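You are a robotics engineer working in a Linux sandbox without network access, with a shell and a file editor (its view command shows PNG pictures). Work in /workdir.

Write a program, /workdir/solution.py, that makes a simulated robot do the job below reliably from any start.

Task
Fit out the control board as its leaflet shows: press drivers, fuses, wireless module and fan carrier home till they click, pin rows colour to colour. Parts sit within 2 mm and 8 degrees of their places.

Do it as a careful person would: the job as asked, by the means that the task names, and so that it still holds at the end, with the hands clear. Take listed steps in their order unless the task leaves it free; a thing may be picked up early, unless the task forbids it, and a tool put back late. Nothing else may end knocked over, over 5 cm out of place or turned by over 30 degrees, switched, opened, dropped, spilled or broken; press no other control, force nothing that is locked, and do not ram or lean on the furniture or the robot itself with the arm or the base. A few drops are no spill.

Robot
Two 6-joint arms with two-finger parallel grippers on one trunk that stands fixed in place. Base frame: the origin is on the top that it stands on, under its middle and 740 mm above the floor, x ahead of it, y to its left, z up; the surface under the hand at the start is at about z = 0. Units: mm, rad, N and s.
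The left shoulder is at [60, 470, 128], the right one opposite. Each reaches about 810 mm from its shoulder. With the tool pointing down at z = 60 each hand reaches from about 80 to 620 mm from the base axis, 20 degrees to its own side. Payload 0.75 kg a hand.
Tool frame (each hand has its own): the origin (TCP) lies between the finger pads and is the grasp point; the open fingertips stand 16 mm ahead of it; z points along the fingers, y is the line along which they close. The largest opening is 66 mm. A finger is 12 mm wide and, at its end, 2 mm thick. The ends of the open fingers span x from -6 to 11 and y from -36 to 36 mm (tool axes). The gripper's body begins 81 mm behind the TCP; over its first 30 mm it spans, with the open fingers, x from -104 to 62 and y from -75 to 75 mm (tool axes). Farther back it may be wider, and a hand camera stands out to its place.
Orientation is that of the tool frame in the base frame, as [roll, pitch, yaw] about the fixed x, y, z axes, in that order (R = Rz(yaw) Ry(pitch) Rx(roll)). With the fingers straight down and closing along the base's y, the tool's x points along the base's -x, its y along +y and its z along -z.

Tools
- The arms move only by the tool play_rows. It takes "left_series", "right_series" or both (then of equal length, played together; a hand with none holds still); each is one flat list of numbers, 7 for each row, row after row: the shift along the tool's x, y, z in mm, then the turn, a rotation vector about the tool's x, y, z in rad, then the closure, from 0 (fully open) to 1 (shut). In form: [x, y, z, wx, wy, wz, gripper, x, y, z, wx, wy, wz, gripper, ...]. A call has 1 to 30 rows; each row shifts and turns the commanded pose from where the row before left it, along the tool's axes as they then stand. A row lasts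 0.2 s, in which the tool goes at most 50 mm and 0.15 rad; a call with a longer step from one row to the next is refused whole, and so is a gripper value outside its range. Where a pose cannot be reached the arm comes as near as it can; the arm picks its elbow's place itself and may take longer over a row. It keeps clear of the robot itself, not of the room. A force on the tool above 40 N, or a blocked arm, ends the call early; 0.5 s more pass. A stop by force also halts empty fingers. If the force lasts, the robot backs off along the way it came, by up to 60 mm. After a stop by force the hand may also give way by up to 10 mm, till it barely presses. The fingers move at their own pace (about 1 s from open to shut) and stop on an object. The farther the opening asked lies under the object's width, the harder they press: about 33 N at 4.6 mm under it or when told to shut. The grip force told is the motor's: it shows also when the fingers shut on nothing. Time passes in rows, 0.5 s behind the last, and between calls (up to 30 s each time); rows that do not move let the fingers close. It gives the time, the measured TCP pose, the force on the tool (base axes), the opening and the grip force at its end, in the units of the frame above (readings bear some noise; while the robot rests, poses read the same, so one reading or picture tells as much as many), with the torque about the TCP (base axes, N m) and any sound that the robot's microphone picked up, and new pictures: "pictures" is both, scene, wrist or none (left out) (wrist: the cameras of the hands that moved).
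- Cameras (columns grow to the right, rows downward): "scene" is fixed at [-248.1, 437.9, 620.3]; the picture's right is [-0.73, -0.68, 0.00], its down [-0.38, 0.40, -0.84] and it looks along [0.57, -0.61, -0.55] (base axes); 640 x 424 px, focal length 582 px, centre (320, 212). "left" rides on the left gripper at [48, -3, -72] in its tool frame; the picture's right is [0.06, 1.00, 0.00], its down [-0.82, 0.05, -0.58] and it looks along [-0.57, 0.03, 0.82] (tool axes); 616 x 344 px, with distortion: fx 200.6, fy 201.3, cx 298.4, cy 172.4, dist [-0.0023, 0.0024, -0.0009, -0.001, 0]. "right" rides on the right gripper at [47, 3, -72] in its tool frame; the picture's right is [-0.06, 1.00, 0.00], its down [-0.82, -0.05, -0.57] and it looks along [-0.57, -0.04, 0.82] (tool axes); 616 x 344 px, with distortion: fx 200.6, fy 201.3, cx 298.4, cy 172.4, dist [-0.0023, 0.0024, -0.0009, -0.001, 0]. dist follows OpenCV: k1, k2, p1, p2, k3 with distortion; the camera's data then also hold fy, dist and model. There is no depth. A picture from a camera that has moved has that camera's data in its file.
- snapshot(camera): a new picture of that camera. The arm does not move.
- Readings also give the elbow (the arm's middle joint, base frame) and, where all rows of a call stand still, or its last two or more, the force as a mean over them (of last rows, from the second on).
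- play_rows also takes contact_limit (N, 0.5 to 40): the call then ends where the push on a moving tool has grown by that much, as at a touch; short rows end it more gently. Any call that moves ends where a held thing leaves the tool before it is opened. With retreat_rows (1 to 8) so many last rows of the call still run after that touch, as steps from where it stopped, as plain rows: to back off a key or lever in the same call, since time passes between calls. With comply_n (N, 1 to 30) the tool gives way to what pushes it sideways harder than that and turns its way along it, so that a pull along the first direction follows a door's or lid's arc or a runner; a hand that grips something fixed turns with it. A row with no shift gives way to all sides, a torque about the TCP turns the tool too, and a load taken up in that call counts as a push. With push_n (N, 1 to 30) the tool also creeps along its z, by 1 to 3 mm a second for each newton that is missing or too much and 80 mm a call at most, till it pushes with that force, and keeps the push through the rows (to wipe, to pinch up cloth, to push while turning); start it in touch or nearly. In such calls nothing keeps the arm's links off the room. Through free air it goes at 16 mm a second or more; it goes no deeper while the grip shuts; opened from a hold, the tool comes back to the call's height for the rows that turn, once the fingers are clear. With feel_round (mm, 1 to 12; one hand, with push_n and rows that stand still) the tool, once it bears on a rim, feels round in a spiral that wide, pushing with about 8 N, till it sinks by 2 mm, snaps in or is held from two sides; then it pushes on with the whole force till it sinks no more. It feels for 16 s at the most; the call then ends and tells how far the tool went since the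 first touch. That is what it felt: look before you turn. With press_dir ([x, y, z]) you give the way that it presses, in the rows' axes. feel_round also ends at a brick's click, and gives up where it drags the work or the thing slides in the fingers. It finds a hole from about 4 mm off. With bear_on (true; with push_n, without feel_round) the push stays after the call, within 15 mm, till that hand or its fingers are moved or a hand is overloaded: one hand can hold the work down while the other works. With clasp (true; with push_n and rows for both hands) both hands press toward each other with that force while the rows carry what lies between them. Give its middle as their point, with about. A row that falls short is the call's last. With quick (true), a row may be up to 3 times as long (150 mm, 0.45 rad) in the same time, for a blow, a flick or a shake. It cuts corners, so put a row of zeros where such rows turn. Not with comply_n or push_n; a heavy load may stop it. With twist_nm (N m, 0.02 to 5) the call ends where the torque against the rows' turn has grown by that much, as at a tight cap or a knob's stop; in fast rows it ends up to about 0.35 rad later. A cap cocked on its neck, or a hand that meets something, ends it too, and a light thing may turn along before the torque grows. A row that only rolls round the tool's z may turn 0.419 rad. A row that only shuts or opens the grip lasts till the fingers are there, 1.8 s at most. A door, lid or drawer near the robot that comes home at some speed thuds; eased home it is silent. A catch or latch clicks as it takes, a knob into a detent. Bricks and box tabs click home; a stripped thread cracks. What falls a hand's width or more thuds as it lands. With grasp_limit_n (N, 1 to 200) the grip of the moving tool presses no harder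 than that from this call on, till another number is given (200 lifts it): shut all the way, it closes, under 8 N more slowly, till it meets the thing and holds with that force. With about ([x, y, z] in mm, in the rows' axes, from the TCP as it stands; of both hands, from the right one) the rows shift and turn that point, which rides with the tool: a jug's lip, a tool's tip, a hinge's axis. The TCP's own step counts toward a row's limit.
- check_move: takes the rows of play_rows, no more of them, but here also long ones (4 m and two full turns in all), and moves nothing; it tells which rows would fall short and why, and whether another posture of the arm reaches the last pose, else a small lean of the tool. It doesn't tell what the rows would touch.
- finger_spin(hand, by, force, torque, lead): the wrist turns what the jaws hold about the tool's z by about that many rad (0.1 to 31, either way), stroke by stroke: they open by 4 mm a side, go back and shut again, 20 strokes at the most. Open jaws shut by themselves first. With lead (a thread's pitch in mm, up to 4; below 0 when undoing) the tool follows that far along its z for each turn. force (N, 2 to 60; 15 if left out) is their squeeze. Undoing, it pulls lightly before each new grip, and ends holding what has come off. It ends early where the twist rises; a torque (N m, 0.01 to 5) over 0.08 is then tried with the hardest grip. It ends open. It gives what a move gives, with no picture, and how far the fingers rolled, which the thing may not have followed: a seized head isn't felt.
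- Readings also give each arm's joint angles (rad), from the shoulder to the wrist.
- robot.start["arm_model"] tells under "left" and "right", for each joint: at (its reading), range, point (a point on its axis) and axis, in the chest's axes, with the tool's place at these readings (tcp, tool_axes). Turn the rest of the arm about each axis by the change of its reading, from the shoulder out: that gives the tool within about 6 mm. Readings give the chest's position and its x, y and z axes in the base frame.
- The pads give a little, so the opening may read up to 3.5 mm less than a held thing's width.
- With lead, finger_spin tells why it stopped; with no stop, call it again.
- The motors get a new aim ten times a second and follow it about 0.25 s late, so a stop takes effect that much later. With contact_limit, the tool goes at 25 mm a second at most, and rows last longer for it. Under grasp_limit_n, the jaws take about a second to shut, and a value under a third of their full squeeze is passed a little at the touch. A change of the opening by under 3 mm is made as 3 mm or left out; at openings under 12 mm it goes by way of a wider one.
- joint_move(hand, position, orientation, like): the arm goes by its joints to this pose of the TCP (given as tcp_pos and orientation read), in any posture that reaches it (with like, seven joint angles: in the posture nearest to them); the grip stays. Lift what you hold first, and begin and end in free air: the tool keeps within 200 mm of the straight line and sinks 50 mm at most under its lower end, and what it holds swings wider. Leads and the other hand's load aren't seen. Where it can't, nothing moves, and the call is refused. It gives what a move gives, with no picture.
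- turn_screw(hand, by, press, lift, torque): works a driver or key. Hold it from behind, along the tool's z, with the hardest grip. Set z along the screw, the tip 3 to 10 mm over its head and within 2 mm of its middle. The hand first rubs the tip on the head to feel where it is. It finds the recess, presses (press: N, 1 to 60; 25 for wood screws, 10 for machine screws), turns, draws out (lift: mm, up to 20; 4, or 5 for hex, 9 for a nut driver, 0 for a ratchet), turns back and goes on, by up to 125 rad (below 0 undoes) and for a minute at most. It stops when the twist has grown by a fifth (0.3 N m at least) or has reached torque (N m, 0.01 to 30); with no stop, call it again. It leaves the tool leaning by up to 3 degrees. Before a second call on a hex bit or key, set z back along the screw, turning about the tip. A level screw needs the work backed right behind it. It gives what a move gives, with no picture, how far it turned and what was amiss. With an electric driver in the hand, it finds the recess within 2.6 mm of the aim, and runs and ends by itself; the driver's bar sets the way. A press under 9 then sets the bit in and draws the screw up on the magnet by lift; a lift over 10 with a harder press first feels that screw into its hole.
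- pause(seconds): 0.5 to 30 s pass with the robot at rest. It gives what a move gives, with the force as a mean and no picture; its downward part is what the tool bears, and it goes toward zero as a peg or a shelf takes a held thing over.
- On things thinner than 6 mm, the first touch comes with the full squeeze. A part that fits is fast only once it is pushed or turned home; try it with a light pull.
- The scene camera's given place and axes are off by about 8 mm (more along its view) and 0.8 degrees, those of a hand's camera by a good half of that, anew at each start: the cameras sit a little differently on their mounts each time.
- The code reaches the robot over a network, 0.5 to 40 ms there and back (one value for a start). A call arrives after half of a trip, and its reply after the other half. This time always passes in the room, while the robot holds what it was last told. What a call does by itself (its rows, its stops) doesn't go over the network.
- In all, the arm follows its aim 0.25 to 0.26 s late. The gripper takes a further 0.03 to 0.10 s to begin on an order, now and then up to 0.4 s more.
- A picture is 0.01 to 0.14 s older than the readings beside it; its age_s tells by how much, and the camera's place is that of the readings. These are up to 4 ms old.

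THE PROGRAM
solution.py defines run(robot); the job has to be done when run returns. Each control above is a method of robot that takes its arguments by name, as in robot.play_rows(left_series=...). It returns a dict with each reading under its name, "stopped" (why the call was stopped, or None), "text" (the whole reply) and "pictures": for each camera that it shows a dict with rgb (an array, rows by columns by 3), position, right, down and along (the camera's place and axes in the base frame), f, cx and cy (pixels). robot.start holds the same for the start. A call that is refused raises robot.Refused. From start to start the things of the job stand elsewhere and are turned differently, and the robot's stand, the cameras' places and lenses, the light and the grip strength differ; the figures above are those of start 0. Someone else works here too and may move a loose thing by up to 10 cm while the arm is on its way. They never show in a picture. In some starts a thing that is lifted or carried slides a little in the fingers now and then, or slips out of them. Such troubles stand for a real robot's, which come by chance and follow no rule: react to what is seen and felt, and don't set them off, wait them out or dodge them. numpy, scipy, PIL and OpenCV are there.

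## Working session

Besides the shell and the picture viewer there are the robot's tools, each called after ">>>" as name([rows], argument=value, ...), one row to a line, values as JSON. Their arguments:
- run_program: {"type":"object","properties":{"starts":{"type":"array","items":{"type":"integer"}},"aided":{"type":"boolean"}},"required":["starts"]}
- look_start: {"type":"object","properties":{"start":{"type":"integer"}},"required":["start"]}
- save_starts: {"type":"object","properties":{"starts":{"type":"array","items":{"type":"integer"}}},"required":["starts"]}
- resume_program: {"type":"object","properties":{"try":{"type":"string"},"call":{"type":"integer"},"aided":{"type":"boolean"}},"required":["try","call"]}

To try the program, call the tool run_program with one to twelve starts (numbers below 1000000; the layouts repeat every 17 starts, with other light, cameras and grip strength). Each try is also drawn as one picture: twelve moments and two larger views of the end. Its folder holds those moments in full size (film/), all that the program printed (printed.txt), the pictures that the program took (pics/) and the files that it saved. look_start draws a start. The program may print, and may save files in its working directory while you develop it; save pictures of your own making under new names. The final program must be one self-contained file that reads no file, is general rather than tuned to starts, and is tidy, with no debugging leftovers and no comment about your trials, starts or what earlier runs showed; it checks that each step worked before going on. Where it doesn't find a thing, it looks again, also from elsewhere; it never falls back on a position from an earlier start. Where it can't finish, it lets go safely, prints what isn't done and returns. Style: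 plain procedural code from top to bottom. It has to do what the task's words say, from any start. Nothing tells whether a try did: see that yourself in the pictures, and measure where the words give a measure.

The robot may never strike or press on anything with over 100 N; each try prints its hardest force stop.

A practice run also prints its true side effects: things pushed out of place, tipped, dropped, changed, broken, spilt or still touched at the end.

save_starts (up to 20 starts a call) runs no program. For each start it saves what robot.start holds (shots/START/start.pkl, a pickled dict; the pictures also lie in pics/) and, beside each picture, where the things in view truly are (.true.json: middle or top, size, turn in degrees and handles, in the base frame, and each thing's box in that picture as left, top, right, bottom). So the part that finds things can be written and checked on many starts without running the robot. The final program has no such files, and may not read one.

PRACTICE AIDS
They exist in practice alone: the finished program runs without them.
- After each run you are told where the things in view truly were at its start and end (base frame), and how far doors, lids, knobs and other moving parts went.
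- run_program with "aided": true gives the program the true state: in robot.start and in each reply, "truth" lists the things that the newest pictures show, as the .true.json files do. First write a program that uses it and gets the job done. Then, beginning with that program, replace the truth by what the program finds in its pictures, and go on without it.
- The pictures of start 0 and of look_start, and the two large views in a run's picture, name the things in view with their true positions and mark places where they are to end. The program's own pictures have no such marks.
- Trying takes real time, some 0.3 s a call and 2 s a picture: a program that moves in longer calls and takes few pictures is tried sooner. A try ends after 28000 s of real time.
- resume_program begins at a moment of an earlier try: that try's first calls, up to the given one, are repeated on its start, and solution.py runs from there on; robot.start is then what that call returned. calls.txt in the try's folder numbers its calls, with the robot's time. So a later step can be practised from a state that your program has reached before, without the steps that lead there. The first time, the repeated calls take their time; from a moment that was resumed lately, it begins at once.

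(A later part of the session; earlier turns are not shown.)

View /workdir/v/a.png

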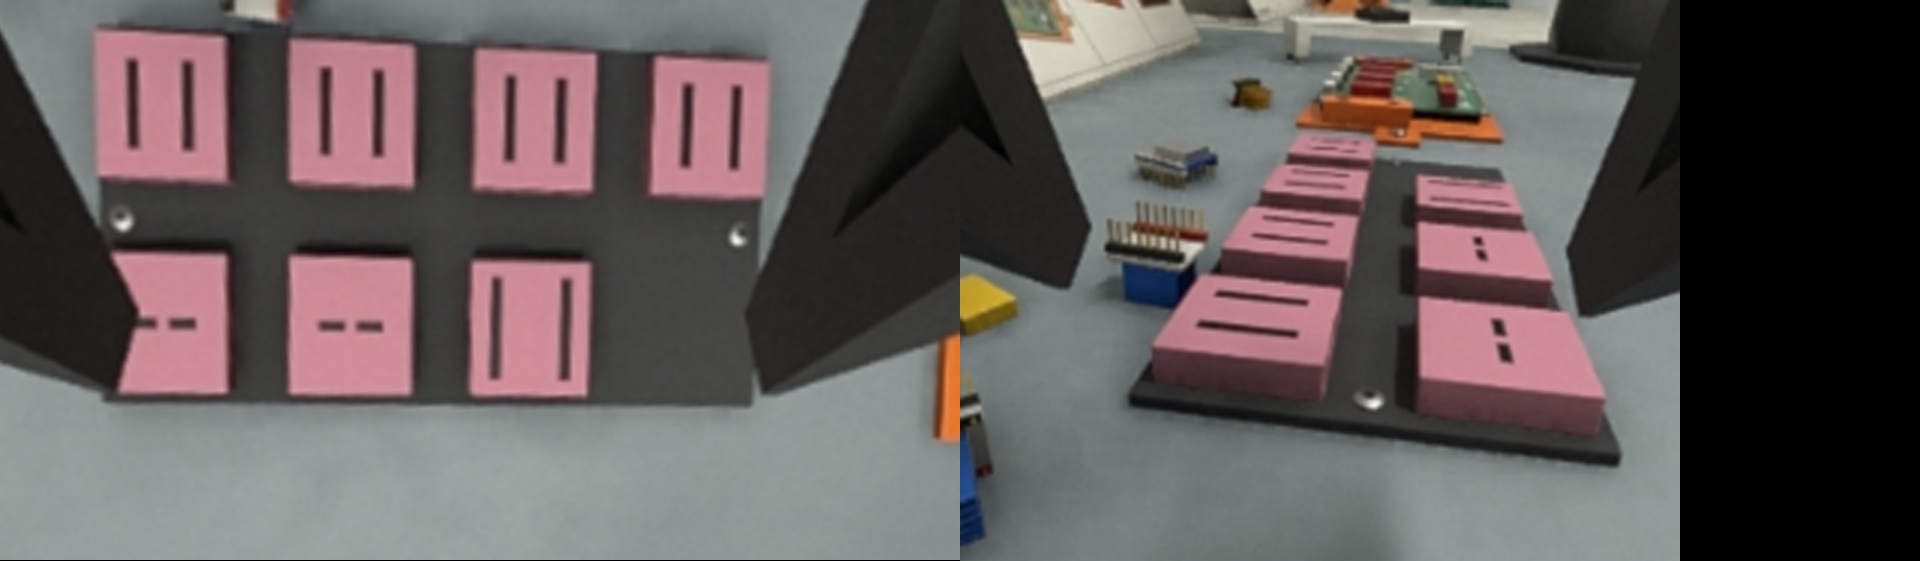

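```bash
cd /workdir; ls; cat dev/base.py
```

```text
crop.py
dev
lsheet.py
pics
runs
sheet.py
shots
solution.py
start0
v
import numpy as np, pickle, cv2
from scipy.spatial.transform import Rotation as Rot
np.set_printoptions(precision=2, suppress=True, linewidth=170)
DOWN = np.diag([-1., 1., -1.])
def rot(v): return cv2.Rodrigues(np.asarray(v, float))[0]
def rotvec(R): return Rot.from_matrix(R).as_rotvec()
def Rx(a): return rot([np.radians(a),0,0])
def Ry(a): return rot([0,np.radians(a),0])
def Rz(a): return rot([0,0,np.radians(a)])
def T_(R=None, p=(0,0,0)):
    T=np.eye(4)
    if R is not None: T[:3,:3]=R
    T[:3,3]=p
    return T
def inv(T): return T_(T[:3,:3].T, -T[:3,:3].T@T[:3,3])
def app(T,P): return np.asarray(P,float)@T[:3,:3].T+T[:3,3]
def pose(r,h): return T_(Rot.from_euler('xyz', r[h+'_orientation']).as_matrix(), r[h+'_tcp_pos'])
def joints(r,h): return np.delete(np.array(r[h+'_joint angles']),2)
def campose(p): return T_(Rot.from_matrix(np.array([p['right'],p['down'],p['along']]).T).as_matrix(), p['position'])
SG={'left':-1.,'right':1.}
def chain(h,q):
    s=SG[h]
    T=T_(rot([0,0,s*q[0]]),[60,-470*s,128]); out=[T]
    T=T@T_(rot([0,q[1],0])); out.append(T)
    T=T@T_(rot([0,q[2]-np.pi/2,0]),[59.55,0,300]); out.append(T)
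    T=T@T_(rot([s*q[3],0,0]),[200,0,0]); out.append(T)
    T=T@T_(rot([0,q[4],0]),[100,0,0]); out.append(T)
    T=T@T_(rot([s*q[5],0,0]),[104.8,0,0]); out.append(T)
    out.append(T@T_(Ry(90),[95,0,0]))
    return out
def fk(h,q): return chain(h,q)[-1]
def ik(h,T,like=None):
    s=SG[h]
    w=T[:3,3]-199.8*T[:3,2]-[60,-470*s,128]
    a=np.arctan2(w[1],w[0]); r=np.hypot(w[0],w[1]); d=np.hypot(r,w[2])
    L1=np.hypot(59.55,300); L2=300.
    c=(L1*L1+d*d-L2*L2)/(2*L1*d); c2=(L1*L1+L2*L2-d*d)/(2*L1*L2)
    if abs(c)>1 or abs(c2)>1: return None
    e=np.arctan2(w[2],r)+np.arccos(c)
    q2=np.pi/2-e-np.arctan2(59.55,300)
    f=e-(np.pi-np.arccos(c2))
    q3=-f-q2+np.pi/2
    R=(rot([0,0,a])@rot([0,-f,0])).T@T[:3,:3]@Ry(-90)
    q5=np.arccos(np.clip(R[0,0],-1,1))
    q4=np.arctan2(R[1,0],-R[2,0]); q6=np.arctan2(R[0,1],R[0,2])
    return np.array([s*a,q2,q3,s*q4,q5,s*q6])
LO=np.array([-3.0,-1.78,0.08,-3.0,-1.8,-3.0]); HI=np.array([3.0,1.19,3.05,3.0,2.16,3.0])
def okq(q): return q is not None and (q>LO).all() and (q<HI).all()
class Dev:
    def __init__(s,robot):
        s.robot=robot; s.r=robot.start; s.log=[]
        s.cmd={h:pose(robot.start,h) for h in SG}
        s.g={h:0.0 if robot.start[h+'_finger_gap']>64 else 1.0 for h in SG}
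        s.rec('start',robot.start)
    def rec(s,tag,r):
        s.r=r; s.log.append(dict(tag=tag,r=r,cmd={h:s.cmd[h].copy() for h in SG}))
    def save(s): pickle.dump(s.log,open('log.pkl','wb'))
    def rows(s,h,Ts,gs=None):
        rows=[]; A=s.cmd[h]
        for i,B in enumerate(Ts):
            D=inv(A)@B; rows+=list(D[:3,3])+list(rotvec(D[:3,:3]))+[s.g[h] if gs is None else gs[i]]; A=B
        return [float(x) for x in rows]
    def path(s,h,T,step=30,ang=0.12,nmin=1):
        A=s.cmd[h]; rv=rotvec(A[:3,:3].T@T[:3,:3]); d=T[:3,3]-A[:3,3]
        n=int(max(nmin,np.ceil(np.linalg.norm(d)/step),np.ceil(np.linalg.norm(rv)/ang)))
        return [T_(A[:3,:3]@rot(rv*i/n),A[:3,3]+d*i/n) for i in range(1,n+1)]
    def jpath(s,h,T,step=40,ang=0.13):
        q0=ik(h,s.cmd[h]); q1=ik(h,T); n=2
        while True:
            Ts=[fk(h,q0+(q1-q0)*i/n) for i in range(n+1)]
            if all(np.linalg.norm(a[:3,3]-b[:3,3])<step and np.linalg.norm(rotvec(a[:3,:3].T@b[:3,:3]))<ang for a,b in zip(Ts,Ts[1:])): return Ts[1:]
            n+=1
    def go(s,h,T,g=None,pics='none',tag='',step=30,hold=0,quiet=False,line=False,**kw):
        if g is not None: s.g[h]=g
        if not okq(ik(h,T)): print('UNREACHABLE',tag,T[:3,3]); return s.r
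        Ts=(s.path(h,T,step) if line else s.jpath(h,T))+[T]*hold
        while Ts:
            c,Ts=Ts[:30],Ts[30:]
            r=s.robot.play_rows(**{h+'_series':s.rows(h,c)},pictures='none' if Ts else pics,**kw)
            s.cmd[h]=c[-1]
            if r['stopped']:
                s.cmd[h]=pose(r,h); break
        s.rec(tag,r); M=pose(r,h)
        if not quiet: print(len(s.log)-1,tag,h,T[:3,3],'err',M[:3,3]-T[:3,3],'dq',1000*(joints(r,h)-ik(h,T)),r['stopped'],r[h+'_force'],r[h+'_finger_gap'])
        return r
    def snap(s,c,tag=''):
        r=s.robot.snapshot(camera=c); rr=dict(s.r); rr.update(r); s.rec(tag,rr); return r
def look(h,target,dist,az,el,roll=0):
    """tool pose whose camera looks at target from azimuth az / elevation el"""
    d=-np.array([np.cos(np.radians(el))*np.cos(np.radians(az)),np.cos(np.radians(el))*np.sin(np.radians(az)),np.sin(np.radians(el))])
    R=Rz(az+180)@Ry(el-55)@DOWN@Rz(roll)
    c=np.array(target)-d*dist
    return T_(R,c-R@[48,0,-72])
```

```bash
cd /workdir; cat dev/eng.py; cat dev/shapefit.py; cat dev/fitboard1.py
```

```text
from base import *
cv2.setNumThreads(1)
def project(cam,P):
    x,y=P[...,0]/P[...,2],P[...,1]/P[...,2]
    k1,k2,p1,p2,k3=cam.get('dist',np.zeros(5)); r2=x*x+y*y; g=1+k1*r2+k2*r2*r2
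    return np.stack([cam['f']*(x*g+2*p1*x*y+p2*(r2+2*x*x))+cam['cx'],cam.get('fy',cam['f'])*(y*g+2*p2*x*y+p1*(r2+2*y*y))+cam['cy']],-1)
def unproject(cam,u,v):
    x,y=(u-cam['cx'])/cam['f'],(v-cam['cy'])/cam.get('fy',cam['f'])
    k1,k2,p1,p2,k3=[float(a) for a in cam.get('dist',np.zeros(5))]; r2=x*x+y*y; g=1-k1*r2-k2*r2*r2
    x,y=x*g-2*p1*x*y-p2*(r2+2*x*x),y*g-2*p2*x*y-p1*(r2+2*y*y)
    return np.stack([x,y,np.ones_like(x)],-1)
CORN=np.array([[i,j,k] for i in (0,1) for j in (0,1) for k in (0,1)])
def corners(B): return B[:,None,0:3]*(1-CORN)+B[:,None,3:6]*CORN
def roi_of(cam,B,T,pad=6):
    P=app(T,corners(B).reshape(-1,3)); P[:,2]=np.maximum(P[:,2],10); uv=project(cam,P); H,W=cam['rgb'].shape[:2]
    lo=np.clip(np.floor(uv.min(0))-pad,0,[W,H]).astype(int); hi=np.clip(np.ceil(uv.max(0))+pad,0,[W,H]).astype(int)
    return lo[0],lo[1],hi[0],hi[1]
def rays(cam,roi,S):
    u=(roi[0]-0.5+(np.arange((roi[2]-roi[0])*S)+0.5)/S).astype(np.float32); v=(roi[1]-0.5+(np.arange((roi[3]-roi[1])*S)+0.5)/S).astype(np.float32)
    return unproject(cam,*np.meshgrid(u,v))
def cast(cam,B,T,roi,S,ry):
    """label image (3*box+axis+1, 0 = nothing) and depth"""
    o=inv(T)[:3,3]; d=cv2.transform(ry,T[:3,:3].T.astype(np.float32)); d=[1/(c+np.float32(1e-9)) for c in cv2.split(d)]
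    P=app(T,corners(B)); ok=P[...,2].min(1)>5; P[...,2]=np.maximum(P[...,2],5); uv=(project(cam,P)-roi[:2]+0.5)*S
    lo=np.maximum(uv.min(1)-1,0).astype(int); hi=np.maximum(uv.max(1)+2,0).astype(int)
    lab=np.zeros(ry.shape[:2],np.int32); z=np.full(ry.shape[:2],1e4,np.float32)
    rel=(B[:,:6]-np.tile(o,2)).astype(np.float32)
    for i in np.nonzero(ok)[0]:
        w=(slice(lo[i,1],hi[i,1]),slice(lo[i,0],hi[i,0])); zz=z[w]
        if zz.size==0: continue
        a=[rel[i,k]*d[k][w] for k in range(3)]; b=[rel[i,k+3]*d[k][w] for k in range(3)]
        n=[np.minimum(a[k],b[k]) for k in range(3)]
        near=np.maximum(np.maximum(n[0],n[1]),n[2])
        far=np.minimum(np.minimum(np.maximum(a[0],b[0]),np.maximum(a[1],b[1])),np.maximum(a[2],b[2]))
        hit=(near<far)&(near<zz)
        np.copyto(zz,near,where=hit); np.copyto(lab[w],3*i+1+(near==n[1])+2*(near==n[2]),where=hit,casting='unsafe')
    return np.minimum(lab,3*len(B)),z
def blur(a,s): return cv2.GaussianBlur(a,(0,0),s) if s>0 else a
def shrink(a,S): return cv2.resize(a,(a.shape[1]//S,a.shape[0]//S),interpolation=cv2.INTER_AREA) if S>1 else a
def grow(a,S): return cv2.resize(a,(a.shape[1]*S,a.shape[0]*S),interpolation=cv2.INTER_NEAREST) if S>1 else a
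def box(c,s,m): return [c[0]-s[0]/2,c[1]-s[1]/2,c[2],c[0]+s[0]/2,c[1]+s[1]/2,c[2]+s[2],m]
def overlay(cam,B,T,roi=None,sc=4):
    roi=roi or roi_of(cam,B,T,10); lab,z=cast(cam,B,T,roi,sc,rays(cam,roi,sc))
    im=cv2.resize(np.ascontiguousarray(cam['rgb'][roi[1]:roi[3],roi[0]:roi[2],::-1]),None,fx=sc,fy=sc,interpolation=cv2.INTER_CUBIC)
    e=np.zeros(lab.shape,bool); e[:,:-1]|=lab[:,1:]!=lab[:,:-1]; e[:-1]|=lab[1:]!=lab[:-1]
    im[e]=(im[e]*0.35+np.array([255,255,0])*0.65).astype(np.uint8)
    return np.ascontiguousarray(im[::-1,::-1])
def tile(ims,cols,name):
    h=max(i.shape[0] for i in ims); w=max(i.shape[1] for i in ims)
    ims=[cv2.copyMakeBorder(i,0,h-i.shape[0],0,w-i.shape[1],cv2.BORDER_CONSTANT) for i in ims]
    while len(ims)%cols: ims.append(np.zeros_like(ims[0]))
    cv2.imwrite(name,np.vstack([np.hstack(ims[i:i+cols]) for i in range(0,len(ims),cols)]))
def paint(obs,g,valid,S,sig,col=None,its=3):
    """fit one colour per group; background from the surroundings; returns predicted picture"""
    n=int(g.max())+1 if col is None else len(col); w=grow(valid,S).ravel(); gr=g.ravel()
    cnt=np.bincount(gr,w,n)+1e-3
    out=shrink((g==0).astype(np.float32),S); far=(blur(out,sig+0.4)>0.97)*valid+1e-6
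    bg=(blur(obs*far[...,None],2.0)+1e-3*blur(obs*far[...,None],8.0))/(blur(far,2.0)+1e-3*blur(far,8.0))[...,None]
    bg=(bg*out[...,None]).astype(np.float32)
    def mean(r): r=grow(r,S).reshape(-1,3); return np.stack([np.bincount(gr,r[:,k]*w,n) for k in range(3)],1)/cnt[:,None]
    if col is None: col=mean(obs).astype(np.float32)
    for it in range(its+1):
        col[0]=0; pred=blur(shrink(col[g],S)+bg,sig)
        if it<its: col=np.clip(col+1.2*mean(np.clip(obs-pred,-40,40)),0,255).astype(np.float32)
    return pred,col,bg
def normal_eq(cam,B,T,S=2,extra=0.,valid=None,roi=None,sig=0.7,col=None,groups=None):
    roi=roi or roi_of(cam,B,T); ry=rays(cam,roi,S); lab,z=cast(cam,B,T,roi,S,ry)
    g=lab if groups is None else groups[lab]
    w=(slice(roi[1],roi[3]),slice(roi[0],roi[2])); obs=cam['rgb'][w].astype(np.float32)
    v=np.ones(obs.shape[:2],np.float32) if valid is None else valid[w].astype(np.float32)
    pred,col,bg=paint(obs,g,v,S,sig,col)
    res=(obs-pred)*v[...,None]; k=int(2*(extra+1.5))*2+1
    zz=cv2.erode(z[S//2::S,S//2::S].copy(),np.ones((k,k),np.uint8))
    def band(a): return blur(a,extra)-0.9*blur(a,2.5+2*extra)
    res=band(res); pb=band(pred)
    gx=cv2.Sobel(pb,-1,1,0,ksize=1)*0.5; gy=cv2.Sobel(pb,-1,0,1,ksize=1)*0.5; g2=(gx**2+gy**2).sum(2)
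    wt=1/(1+blur((res**2).sum(2),1.0+extra)/((8/(1+extra))**2+blur(g2,1.0+extra)*(0.5+extra)**2))*v*(zz<5e3)
    m=(wt>0.02)&(g2>2/(1+extra)**2)
    r=ry[S//2::S,S//2::S][m]; iz=1/zz[m]; x,y=r[:,0],r[:,1]; o=np.zeros_like(x)
    Ju=np.stack([iz,o,-x*iz,-x*y,1+x*x,-y],1)*cam['f']; Jv=np.stack([o,iz,-y*iz,-1-y*y,x*y,x],1)*cam['f']
    J=-(gx[m][:,:,None]*Ju[:,None]+gy[m][:,:,None]*Jv[:,None]); sw=np.sqrt(wt[m])
    J=(J*sw[:,None,None]).reshape(-1,6).astype(float); e=(res[m]*sw[:,None]).ravel()
    return J,e,dict(roi=roi,pred=pred,obs=obs,m=m,sw=sw,col=col,bg=bg,g=g,ry=ry,lab=lab,v=v)
def step(T,d): return T_(rot(d[3:]),d[:3])@T
def refine(cam,B,T,sched,S=2,valid=None,groups=None):
    for ex in sched:
        J,e,info=normal_eq(cam,B,T,S,ex,valid,groups=groups)
        H=J.T@J; T=step(T,1.2*np.linalg.solve(H+1e-6*np.diag(np.diag(H)),J.T@e))
    return T,np.sqrt(np.mean(e**2))
from eng import *
def shapefit(mk,par,views,free,iters,S=3,extra=0.,dh=0.25,verbose=True):
    """views: list of dict(cam,T,valid). mk(par)->(B,groups)"""
    par=dict(par)
    for it in range(iters):
        B,G=mk(par); n=len(free); Hs=np.zeros((n,n)); bs=np.zeros(n); keep=[]; tot=[]
        for V in views:
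            cam=V['cam']; J,e,I=normal_eq(cam,B,V['T'],S,extra,V.get('valid'),groups=G); cols=[]
            col=np.zeros((max(len(I['col']),(G.max()+1) if G is not None else 3*len(B)+1),3),np.float32); col[:len(I['col'])]=I['col']
            for k in free:
                ims=[]
                for sg in (1,-1):
                    q=dict(par); q[k]+=sg*dh; B2,G2=mk(q); lab,_=cast(cam,B2,V['T'],I['roi'],S,I['ry']); g=lab if G2 is None else G2[lab]
                    out=shrink((g==0).astype(np.float32),S); 
                    if 'bgc' not in I:
                        o0=shrink((I['g']==0).astype(np.float32),S); I['bgc']=blur(I['bg'],2)/(blur(o0,2)+1e-6)[...,None]
                    ims.append(shrink(col[g],S)+I['bgc']*out[...,None])
                d=blur((ims[0]-ims[1])/(2*dh),0.7); d=blur(d,extra)-0.9*blur(d,2.5+2*extra); cols.append((d[I['m']]*I['sw'][:,None]).ravel())
            A=np.array(cols).T.astype(float); H=J.T@J; K=np.linalg.solve(H,J.T@A); k0=np.linalg.solve(H,J.T@e)
            Hs+=A.T@A-A.T@J@K; bs+=A.T@e-A.T@J@k0; keep.append((K,k0)); tot.append(np.sqrt(np.mean(e**2)))
        d=np.linalg.solve(Hs+np.eye(n)*1000,bs); d=np.clip(d*1.3,-1,1)
        for k,x in zip(free,d): par[k]+=x
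        for V,(K,k0) in zip(views,keep): V['T']=step(V['T'],k0-K@d)
        if verbose: print(it,'rms',np.round(np.mean(tot),2),'maxd',np.abs(d).max().round(2),flush=True)
    return par
def grouping(B):
    g=np.zeros(3*len(B)+1,np.int32); ids={}
    for i,b in enumerate(B):
        for k in range(3): g[3*i+1+k]=ids.setdefault((b[6],k),len(ids)+1)
    return g
from shapefit import *
import time
L=pickle.load(open('/workdir/runs/005_start0/log.pkl','rb')); valid=1-np.load('fm0r.npy')
par=dict(fx0=-53,fx1=53,fy=90,fz=3,px=48,py=70,pz=11,pt=1.6,sx=18,sp=34,sl=24.5,sw=19.2,sz=19.5,hx=-26,hy1=51,hy2=17,hw=9.5,hl=23,hz=19,
 wx=-25,wy=-44,wl=29.6,ww=24.3,wz=19.5,cx=-23,cy=-14,cs=14,cz=12.5,kx=42,kw=6,kl=13,kz=18,ky=0,ox=18,oy=82,ol=46,ow=15,oz=18,ty=100,tw=22,tz=3,tx=0,hd=13.5,hs=5.4,hox=18,hoy=82,sd=4.6,sll=6,slw=1.4,hh=1.2,sy=0)
def mk(p):
    B=[[p['fx0'],-p['fy'],0,p['fx1'],p['fy'],p['fz'],1],[-p['px'],-p['py'],p['pz']-p['pt'],p['px'],p['py'],p['pz'],2]]
    z=p['pz']; m=10
    def sock(x,y,l,w,top,n,row,m):
        B.append([x-l/2,y,z,x+l/2,y+w/2,top,m]); B.append([x-l/2,y-w/2,z,x+l/2,y,top,m+1])
        for i in range(n): B.append(box([x+(i-(n-1)/2)*2.54,y+row/2,top],[p['hh'],p['hh'],0.02],3))
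    for i in range(4):
        y=(1.5-i)*p['sp']; sock(p['sx'],y+p['sy'],p['sl'],p['sw'],p['sz'],8,12.7,10+3*i)
        B.append(box([p['kx'],y+p['ky'],z],[p['kw'],p['kl'],p['kz']-z],12+3*i))
    sock(p['wx'],p['wy'],p['wl'],p['ww'],p['wz'],10,17.78,30)
    for y,m in ((p['hy1'],32),(p['hy2'],33)):
        B.append(box([p['hx'],y,z],[p['hw'],p['hl'],p['hz']-z],m))
        for s in (1,-1): B.append(box([p['hx'],y+s*p['sd'],p['hz']],[p['slw'],p['sll'],0.02],4))
    B.append(box([p['cx'],p['cy'],z],[p['cs'],p['cs'],p['cz']-z],34))
    for s,m in ((1,35),(-1,36)):
        B.append(box([p['ox'],s*p['oy'],p['fz']],[p['ol'],p['ow'],p['oz']-p['fz']],m))
        B.append(box([p['tx'],s*p['ty'],0],[p['tw'],p['tw'],p['tz']],m+2))
        for t in (1,-1): B.append(box([p['hox']+t*p['hd'],s*p['hoy'],p['oz']],[p['hs'],p['hs'],0.02],5))
    B=np.array(B,float); return B,grouping(B)
if __name__=='__main__':
    B,G=mk(par); views=[]
    W=T_(Rz(-3),[282,-177,9])
    for i,e in enumerate(L):
        if e['tag'] in('board','boardnear'):
            cam=e['r']['pictures']['right']; t=time.time()
            T,r=refine(cam,B,inv(campose(cam))@W,[4]*8+[2]*8+[1]*5+[0]*5,2,valid,G)
            Wi=campose(cam)@T; print(i,Wi[:3,3],np.degrees(rotvec(Wi[:3,:3])),round(r,1),round(time.time()-t,2)); views.append(dict(cam=cam,T=T,valid=valid,i=i))
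    pickle.dump((par,views),open('board1.pkl','wb'))
    tile([overlay(V['cam'],B,V['T'],sc=2) for V in views[:12]],4,'../v/a.png')
```

View /workdir/start0/pics/000_scene.png

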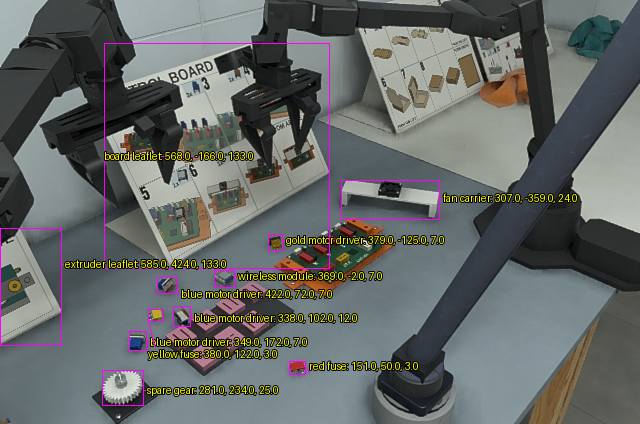

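```bash
cd /workdir; cat lsheet.py; cat solution.py; cat dev/calib1.py; cat dev/fing1.py; ls shots/0 shots/0/pics; cat shots/0/pics/000_scene.true.json | head -c 3500
```

```text
import sys,pickle,cv2,numpy as np
# lsheet.py log out cols scale x0,y0,x1,y1 sel...   sel: tag or index[:cam]
L=pickle.load(open(sys.argv[1],'rb')); out=sys.argv[2]; cols=int(sys.argv[3]); sc=float(sys.argv[4]); x0,y0,x1,y1=map(int,sys.argv[5].split(','))
ims=[]
for sel in sys.argv[6:]:
    sel,_,cam=sel.partition(':')
    for i,e in enumerate(L):
        if sel==str(i) or sel==e['tag']:
            for c,p in (e['r'].get('pictures') or {}).items():
                if cam and c!=cam: continue
                im=p['rgb'][:,:,::-1]
                if c!='scene': im=im[::-1,::-1]
                im=cv2.resize(np.ascontiguousarray(im[y0:y1,x0:x1]),None,fx=sc,fy=sc,interpolation=cv2.INTER_CUBIC if sc>=1 else cv2.INTER_AREA)
                cv2.putText(im,f"{i} {e['tag']} {c}",(4,14),0,0.5,(0,255,255),1); ims.append(im)
h=max(i.shape[0] for i in ims); w=max(i.shape[1] for i in ims)
ims=[cv2.copyMakeBorder(i,0,h-i.shape[0],0,w-i.shape[1],cv2.BORDER_CONSTANT) for i in ims]
while len(ims)%cols: ims.append(np.zeros_like(ims[0]))
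cv2.imwrite(out,np.vstack([np.hstack(ims[i:i+cols]) for i in range(0,len(ims),cols)]))
import sys; sys.path.insert(0,'/workdir/dev')
from base import *
def frame(z,x):
    z=np.array(z,float); z/=np.linalg.norm(z); x=np.array(x,float); x-=z*(x@z); x/=np.linalg.norm(x)
    return np.array([x,np.cross(z,x),z]).T
def run(robot):
    D=Dev(robot)
    for h,s in (('left',1),('right',-1)):
        for g in (0,0.3,0.5,0.7,0.85,1.0):
            D.go(h,T_(Rz(-45*s)@Ry(30)@DOWN,[130,170*s,40]),g=g,pics='wrist',tag='own',hold=6,quiet=True)
        D.go(h,T_(DOWN,[250,200*s,200]),g=0.6,quiet=True)
    P=np.array([230,0,200.])
    # the left hand seen from the right one
    for zl,xl in (([0,-1,-1],[-1,0,0]),([0,-1,-1],[0,-1,1]),([0,-1,-0.2],[0,0,-1]),([1,-1,-0.3],[0,0,-1])):
        D.go('left',T_(frame(zl,xl),P),g=0.7,quiet=True)
        for d in (130,70):
            zr=np.array([0,1,-0.5])/np.hypot(1,.5)
            D.go('right',T_(frame(zr,[0,0,-1]),P-zr*d+[0,10,20]),g=0,pics='both',tag='cross',hold=3)
        D.go('right',T_(DOWN,[250,-200,200]),g=0.6,quiet=True)
    # how near may the hands come
    for name,xl,xr in (('cam-cam',[0,-1,1],[0,1,1]),('cam-back',[0,1,-1],[0,1,1]),('side-cam',[-1,0,0],[0,1,1]),('side-side',[-1,0,0],[-1,0,0])):
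        Rl=frame([0,-1,-1],xl); Rr=frame([0,1,-1],xr)
        Tl=T_(Rl,P-Rl[:,2]*12); 
        if not okq(ik('left',Tl)) or not okq(ik('right',T_(Rr,P))): print(name,'no ik',ik('left',Tl),ik('right',T_(Rr,P))); continue
        D.go('left',Tl,g=0.7,quiet=True)
        D.go('right',T_(Rr,P-Rr[:,2]*90),g=0.6,quiet=True)
        r=robot.check_move(right_series=[0,0,10,0,0,0,0.6]*8); print(name,r['text'])
        r=D.go('right',T_(Rr,P-Rr[:,2]*35),line=True,step=10,pics='both',tag='near')
        D.go('right',T_(Rr,P-Rr[:,2]*90),line=True,quiet=True)
        D.go('right',T_(DOWN,[250,-200,200]),quiet=True)
    D.go('left',T_(DOWN,[250,200,200]),quiet=True)
    # small steps of single joints
    T=T_(DOWN,[300,-170,100]); D.go('right',T,quiet=True); q=ik('right',T)
    for j in range(6):
        out=[]
        for a in (40,0,-10,-15,-20,-25,-30,-20,-10,0,5,10,15,20,0):
            qq=q.copy(); qq[j]+=a/1000; T=fk('right',qq)
            r=robot.play_rows(right_series=D.rows('right',[T,T])); D.cmd['right']=T; D.rec('step',r)
            out.append('%d:%.0f'%(a,1000*(ik('right',pose(r,'right'))-q)[j]))
        print('J',j+1,' '.join(out))
    D.save()
from eng import *
from scipy.optimize import least_squares
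L=pickle.load(open('/workdir/runs/005_start0/log.pkl','rb'))
par,views=pickle.load(open('board3.pkl','rb')); views=[v for v in views if v['i'] not in (16,21)]
h='right'
def grav(h,q):
    C=chain(h,q); s=SG[h]; ax=[C[0][:3,2]*s,C[1][:3,1],C[2][:3,1],C[3][:3,0]*s,C[4][:3,1],C[5][:3,0]*s]
    com=[(1,0.79,app(C[1],[10,0,206])),(2,0.32,app(C[2],[105,0,0])),(3,0.41,app(C[3],[50,0,0])),(4,0.11,app(C[4],[46,0,10])),(5,0.6,app(C[5],[30,0,15]))]
    return np.array([sum(m*9.81e-3*np.dot(ax[j],np.cross(c-C[j][:3,3],[0,0,-1])) for k,m,c in com if k>=j) for j in range(6)])
data=[]
for v in views:
    e=L[v['i']]; q=ik(h,pose(e['r'],h)); qc=ik(h,e['cmd'][h]); qp=ik(h,pose(L[v['i']-1]['r'],h))
    data.append((q,inv(pose(e['r'],h))@campose(v['cam']),v['T'],grav(h,q),qc-q,np.sign(q-qp)))
C0=data[0][1]

def model(x,use):
    out=[]
    for q,_,T,g,lag,sg in data:
        qq=q+x[0:6]
        if 'g' in use: qq=qq+x[19:25]*g
        if 'b' in use: qq=qq+x[25:31]*np.tanh(g/0.1)
        if 's' in use: qq=qq+x[31:37]*sg
        T=T.copy(); T[:3,3]*=x[18]
        W=fk(h,qq)@C0@T_(rot(x[9:12]),x[6:9])@T
        out.append(np.r_[W[:3,3]-x[12:15],np.degrees(rotvec(W[:3,:3]@rot(x[15:18]).T))*3])
    return np.array(out)
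for use in ("g",):
    x0=np.zeros(37); x0[12:15]=[281,-177,0]; x0[18]=1.04; x0[17]=-0.05
    pr=np.r_[[0.05]*6,[4]*3,[0.01]*3,100,100,3,0.002,0.002,1,0.1,[0.05]*6,[0.05]*6,[0.05]*6]
    r=least_squares(lambda x:np.r_[model(x,use).ravel()/0.3,(x-x0)/pr],x0); x=r.x
    print(use,'rms',np.sqrt((model(x,use)**2).mean(0)),'\n off',np.degrees(x[:6]),'cam',x[6:9],np.degrees(x[9:12]),'board',x[12:15],np.degrees(x[15:18]),'scale',round(x[18],4),'\n g',np.degrees(x[19:25]),'b',np.degrees(x[25:31]),'s',np.degrees(x[31:37]))
    if use=='g':
        for v,d,m in zip(views,data,model(x,use)): print(v['i'],d[0],m[:3],m[3:]/3)
from eng import *
from scipy.optimize import least_squares
from scipy.ndimage import map_coordinates
L=pickle.load(open('/workdir/runs/006_start0/log.pkl','rb'))
D=[]
for e in L:
    if e['tag']=='own':
        for h,p in e['r']['pictures'].items():
            if e['r'][h+'_finger_gap']>5: D.append((0 if h=='left' else 1,p,inv(pose(e['r'],h))@campose(p),e['r'][h+'_finger_gap']))
for s in range(1,17):
    d=pickle.load(open(f'/workdir/shots/{s}/start.pkl','rb'))
    for k,h in enumerate(('left','right')): D.append((2*s+k,d['pictures'][h],inv(pose(d,h))@campose(d['pictures'][h]),66.))
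# xa xb  y0  farslope  nearslope thick outslope  innertilt
x=np.r_[8.5,-2.5,0.45,-0.27,0.25,1.0,0.25,np.zeros(34*3),0.06]
def edges(x,gap,s):
    xa,xb,y0,sf,sn,t,so=x[:7]; y=gap/2+y0
    E=np.array([[[xa-1.5,y,16],[xb+1.5,y,16]],[[xb+sf*2,y+x[-1]*2,14],[xb+sf*45,y+x[-1]*45,-29]],[[xa+sn*2,y+t+so*2,14],[xa+sn*32,y+t+so*32,-16]]])
    E[...,1]*=s; return E
def pts(x,d):
    k,p,C,gap=d; C=T_(None,x[7+3*k:10+3*k])@C; out=[]
    for s in (1,-1):
        for j,(a,b) in enumerate(edges(x,gap,s)):
            P=a+(b-a)*np.linspace(0,1,(6,16,16)[j])[:,None]; uv=project(p,app(inv(C),P)); t=uv[-1]-uv[0]; t/=np.linalg.norm(t)
            n=np.array([t[1],-t[0]])*s*(-1,-1,1)[j]; out.append(np.c_[uv,np.tile(n,(len(uv),1))])
    return np.vstack(out)
x[:7]=[9,-2,0.45,-0.3,0.2,0.5,0.42]
def coarse(d,x):
    k,p,C,gap=d; g=blur(np.log(p['rgb'].mean(2).astype(np.float32)+20),1.0)
    x=x.copy(); x[7:-1]=0; q=pts(x,d); P=np.vstack([a+(b-a)*np.linspace(0,1,(6,16,16)[j])[:,None] for s in (1,-1) for j,(a,b) in enumerate(edges(x,gap,s))])
    G=np.stack(np.meshgrid(np.arange(-10,10.1,.7),np.arange(-10,10.1,.7),np.arange(-14,14.1,1.)),-1).reshape(-1,3)
    uv=project(p,app(inv(C),P[None]-G[:,None])).astype(np.float32); n=q[:,2:].astype(np.float32)
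    f=lambda u: cv2.remap(g,u[...,0].copy(),u[...,1].copy(),cv2.INTER_LINEAR,borderMode=cv2.BORDER_REPLICATE)
    w=np.tile(np.r_[[3.]*6,[1.]*32],2)
    return G[(np.clip(f(uv+2*n)-f(uv-2*n),-1,0.8)@w).argmax()]
for d in D:
    if d[3]>60: x[7+3*d[0]:10+3*d[0]]=coarse(d,x)
for rng in (5,3,2,2):
    meas=[]
    for d in D:
        g=np.log(d[1]['rgb'].mean(2)+60.) if rng>3 else d[1]['rgb'].mean(2); q=pts(x,d); o=np.arange(-rng,rng+.01,.1)
        P=q[:,None,:2]+o[None,:,None]*q[:,None,2:]
        f=lambda P: map_coordinates(g,[P[...,1],P[...,0]],order=3 if rng<4 else 1,mode='nearest')
        lo=f(P-0.8*q[:,None,2:]); gr=(f(P+0.8*q[:,None,2:])-lo)
        if rng>3: gr=gr*(np.exp(f(P-2.5*q[:,None,2:]))<130)
        k=gr.argmax(1); meas.append(P[np.arange(len(k)),k])
    def res(x):
        r=[((q[:,:2]-m)*q[:,2:]).sum(1) for q,m in zip([pts(x,d) for d in D],meas)]
        return np.r_[np.concatenate(r),x[7:-1]/3*0.3]
    from scipy.sparse import lil_matrix
    sp=lil_matrix((76*len(D)+102,109)); sp[:,:7]=1
    for i,d in enumerate(D): sp[76*i:76*i+76,7+3*d[0]:10+3*d[0]]=1
    for i in range(102): sp[76*len(D)+i,7+i]=1
    r=least_squares(res,x,loss='cauchy',f_scale=0.5,max_nfev=12); x=r.x
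    print(rng,np.round(x[:7],3).tolist(),x[-1],np.median(np.abs(r.fun)).round(3))
print(x[7:-1].reshape(-1,6)); t=x[7:-1].reshape(-1,2,3); print(t.mean(0),t.std(0))

ims=[]
for d in (D[0],D[4],D[5],D[9],D[12],D[19]):
    im=cv2.resize((255*(d[1]['rgb'][110:280,150:450,::-1]/255.)**0.6).astype(np.uint8),None,fx=2,fy=2)
    for u in pts(x,d): cv2.circle(im,(int((u[0]-150)*2+1),int((u[1]-110)*2+1)),1,(0,0,255),-1)
    ims.append(im)
tile(ims,3,'../v/a.png')
shots/0:
pics
start.pkl

shots/0/pics:
000_left.json
000_left.png
000_left.true.json
000_right.json
000_right.png
000_right.true.json
000_scene.json
000_scene.png
000_scene.true.json
{"time_s": 0.0, "things": [{"name": "blue motor driver", "centre": [349.0, 172.0, 7.0], "size": [15.0, 20.0, 23.0], "yaw": 131.0, "tilt": 101, "foot_top_z": [-2.0, 17.0], "box": [129, 331, 146, 350]}, {"name": "blue motor driver", "centre": [338.0, 102.0, 12.0], "size": [15.0, 20.0, 23.0], "yaw": 83.0, "tilt": 180, "foot_top_z": [0.0, 23.0], "box": [173, 306, 190, 326]}, {"name": "blue motor driver", "centre": [422.0, 72.0, 7.0], "size": [15.0, 20.0, 23.0], "yaw": 20.0, "tilt": 101, "foot_top_z": [-2.0, 17.0], "box": [157, 277, 177, 293]}, {"name": "gold motor driver", "centre": [379.0, -125.0, 7.0], "size": [15.0, 20.0, 23.0], "yaw": 155.0, "tilt": 101, "foot_top_z": [-2.0, 17.0], "box": [268, 234, 282, 250]}, {"name": "red fuse", "centre": [151.0, 50.0, 3.0], "size": [19.0, 5.0, 19.0], "yaw": 58.0, "tilt": 90, "foot_top_z": [0.0, 5.0], "box": [289, 361, 305, 374]}, {"name": "yellow fuse", "centre": [380.0, 122.0, 3.0], "size": [19.0, 5.0, 19.0], "yaw": -27.0, "tilt": 90, "foot_top_z": [0.0, 5.0], "box": [148, 309, 162, 321]}, {"name": "wireless module", "centre": [369.0, -2.0, 7.0], "size": [20.0, 25.0, 14.0], "yaw": -88.0, "tilt": 0, "foot_top_z":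 [0.0, 15.0], "box": [214, 270, 234, 287]}, {"name": "fan carrier", "centre": [307.0, -359.0, 24.0], "size": [180.0, 44.0, 48.0], "yaw": 28.0, "tilt": 0, "foot_top_z": [0.0, 48.0], "box": [341, 180, 439, 219]}, {"name": "spare gear", "centre": [281.0, 234.0, 25.0], "size": [48.0, 47.0, 38.0], "yaw": -90.0, "tilt": 0, "foot_top_z": [6.0, 44.0], "box": [102, 370, 143, 405]}, {"name": "board leaflet", "centre": [568.0, -166.0, 133.0], "size": [420.0, 193.0, 265.0], "yaw": -87.0, "tilt": 0, "foot_top_z": [0.0, 265.0], "box": [104, 43, 329, 268]}, {"name": "cover nut", "centre": [281.0, 379.0, 97.0], "size": [22.0, 22.0, 14.0], "yaw": -90.0, "tilt": 0, "foot_top_z": [90.0, 104.0]}, {"name": "extruder cover", "centre": [281.0, 424.0, 85.0], "size": [112.0, 32.0, 10.0], "yaw": -90.0, "tilt": 0, "foot_top_z": [80.0, 90.0]}, {"name": "stripped gear", "centre": [281.0, 413.0, 68.0], "size": [48.0, 47.0, 38.0], "yaw": -84.0, "tilt": 0, "foot_top_z": [49.0, 87.0]}, {"name": "extruder leaflet", "centre": [585.0, 424.0, 133.0], "size": [420.0, 193.0, 265.0], "yaw": -90.0, "tilt": 0, "foot_top_z": [0.0, 265.0], "box": [0, 228, 61, 345]}]}
```

```bash
cd /workdir; python lsheet.py runs/005_start0/log.pkl v/a.png 4 2.0 220,90,420,230 gold wl; python lsheet.py runs/005_start0/log.pkl v/b.png 4 2.0 220,90,420,230 blue fuse
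```

```text
(no output)
```

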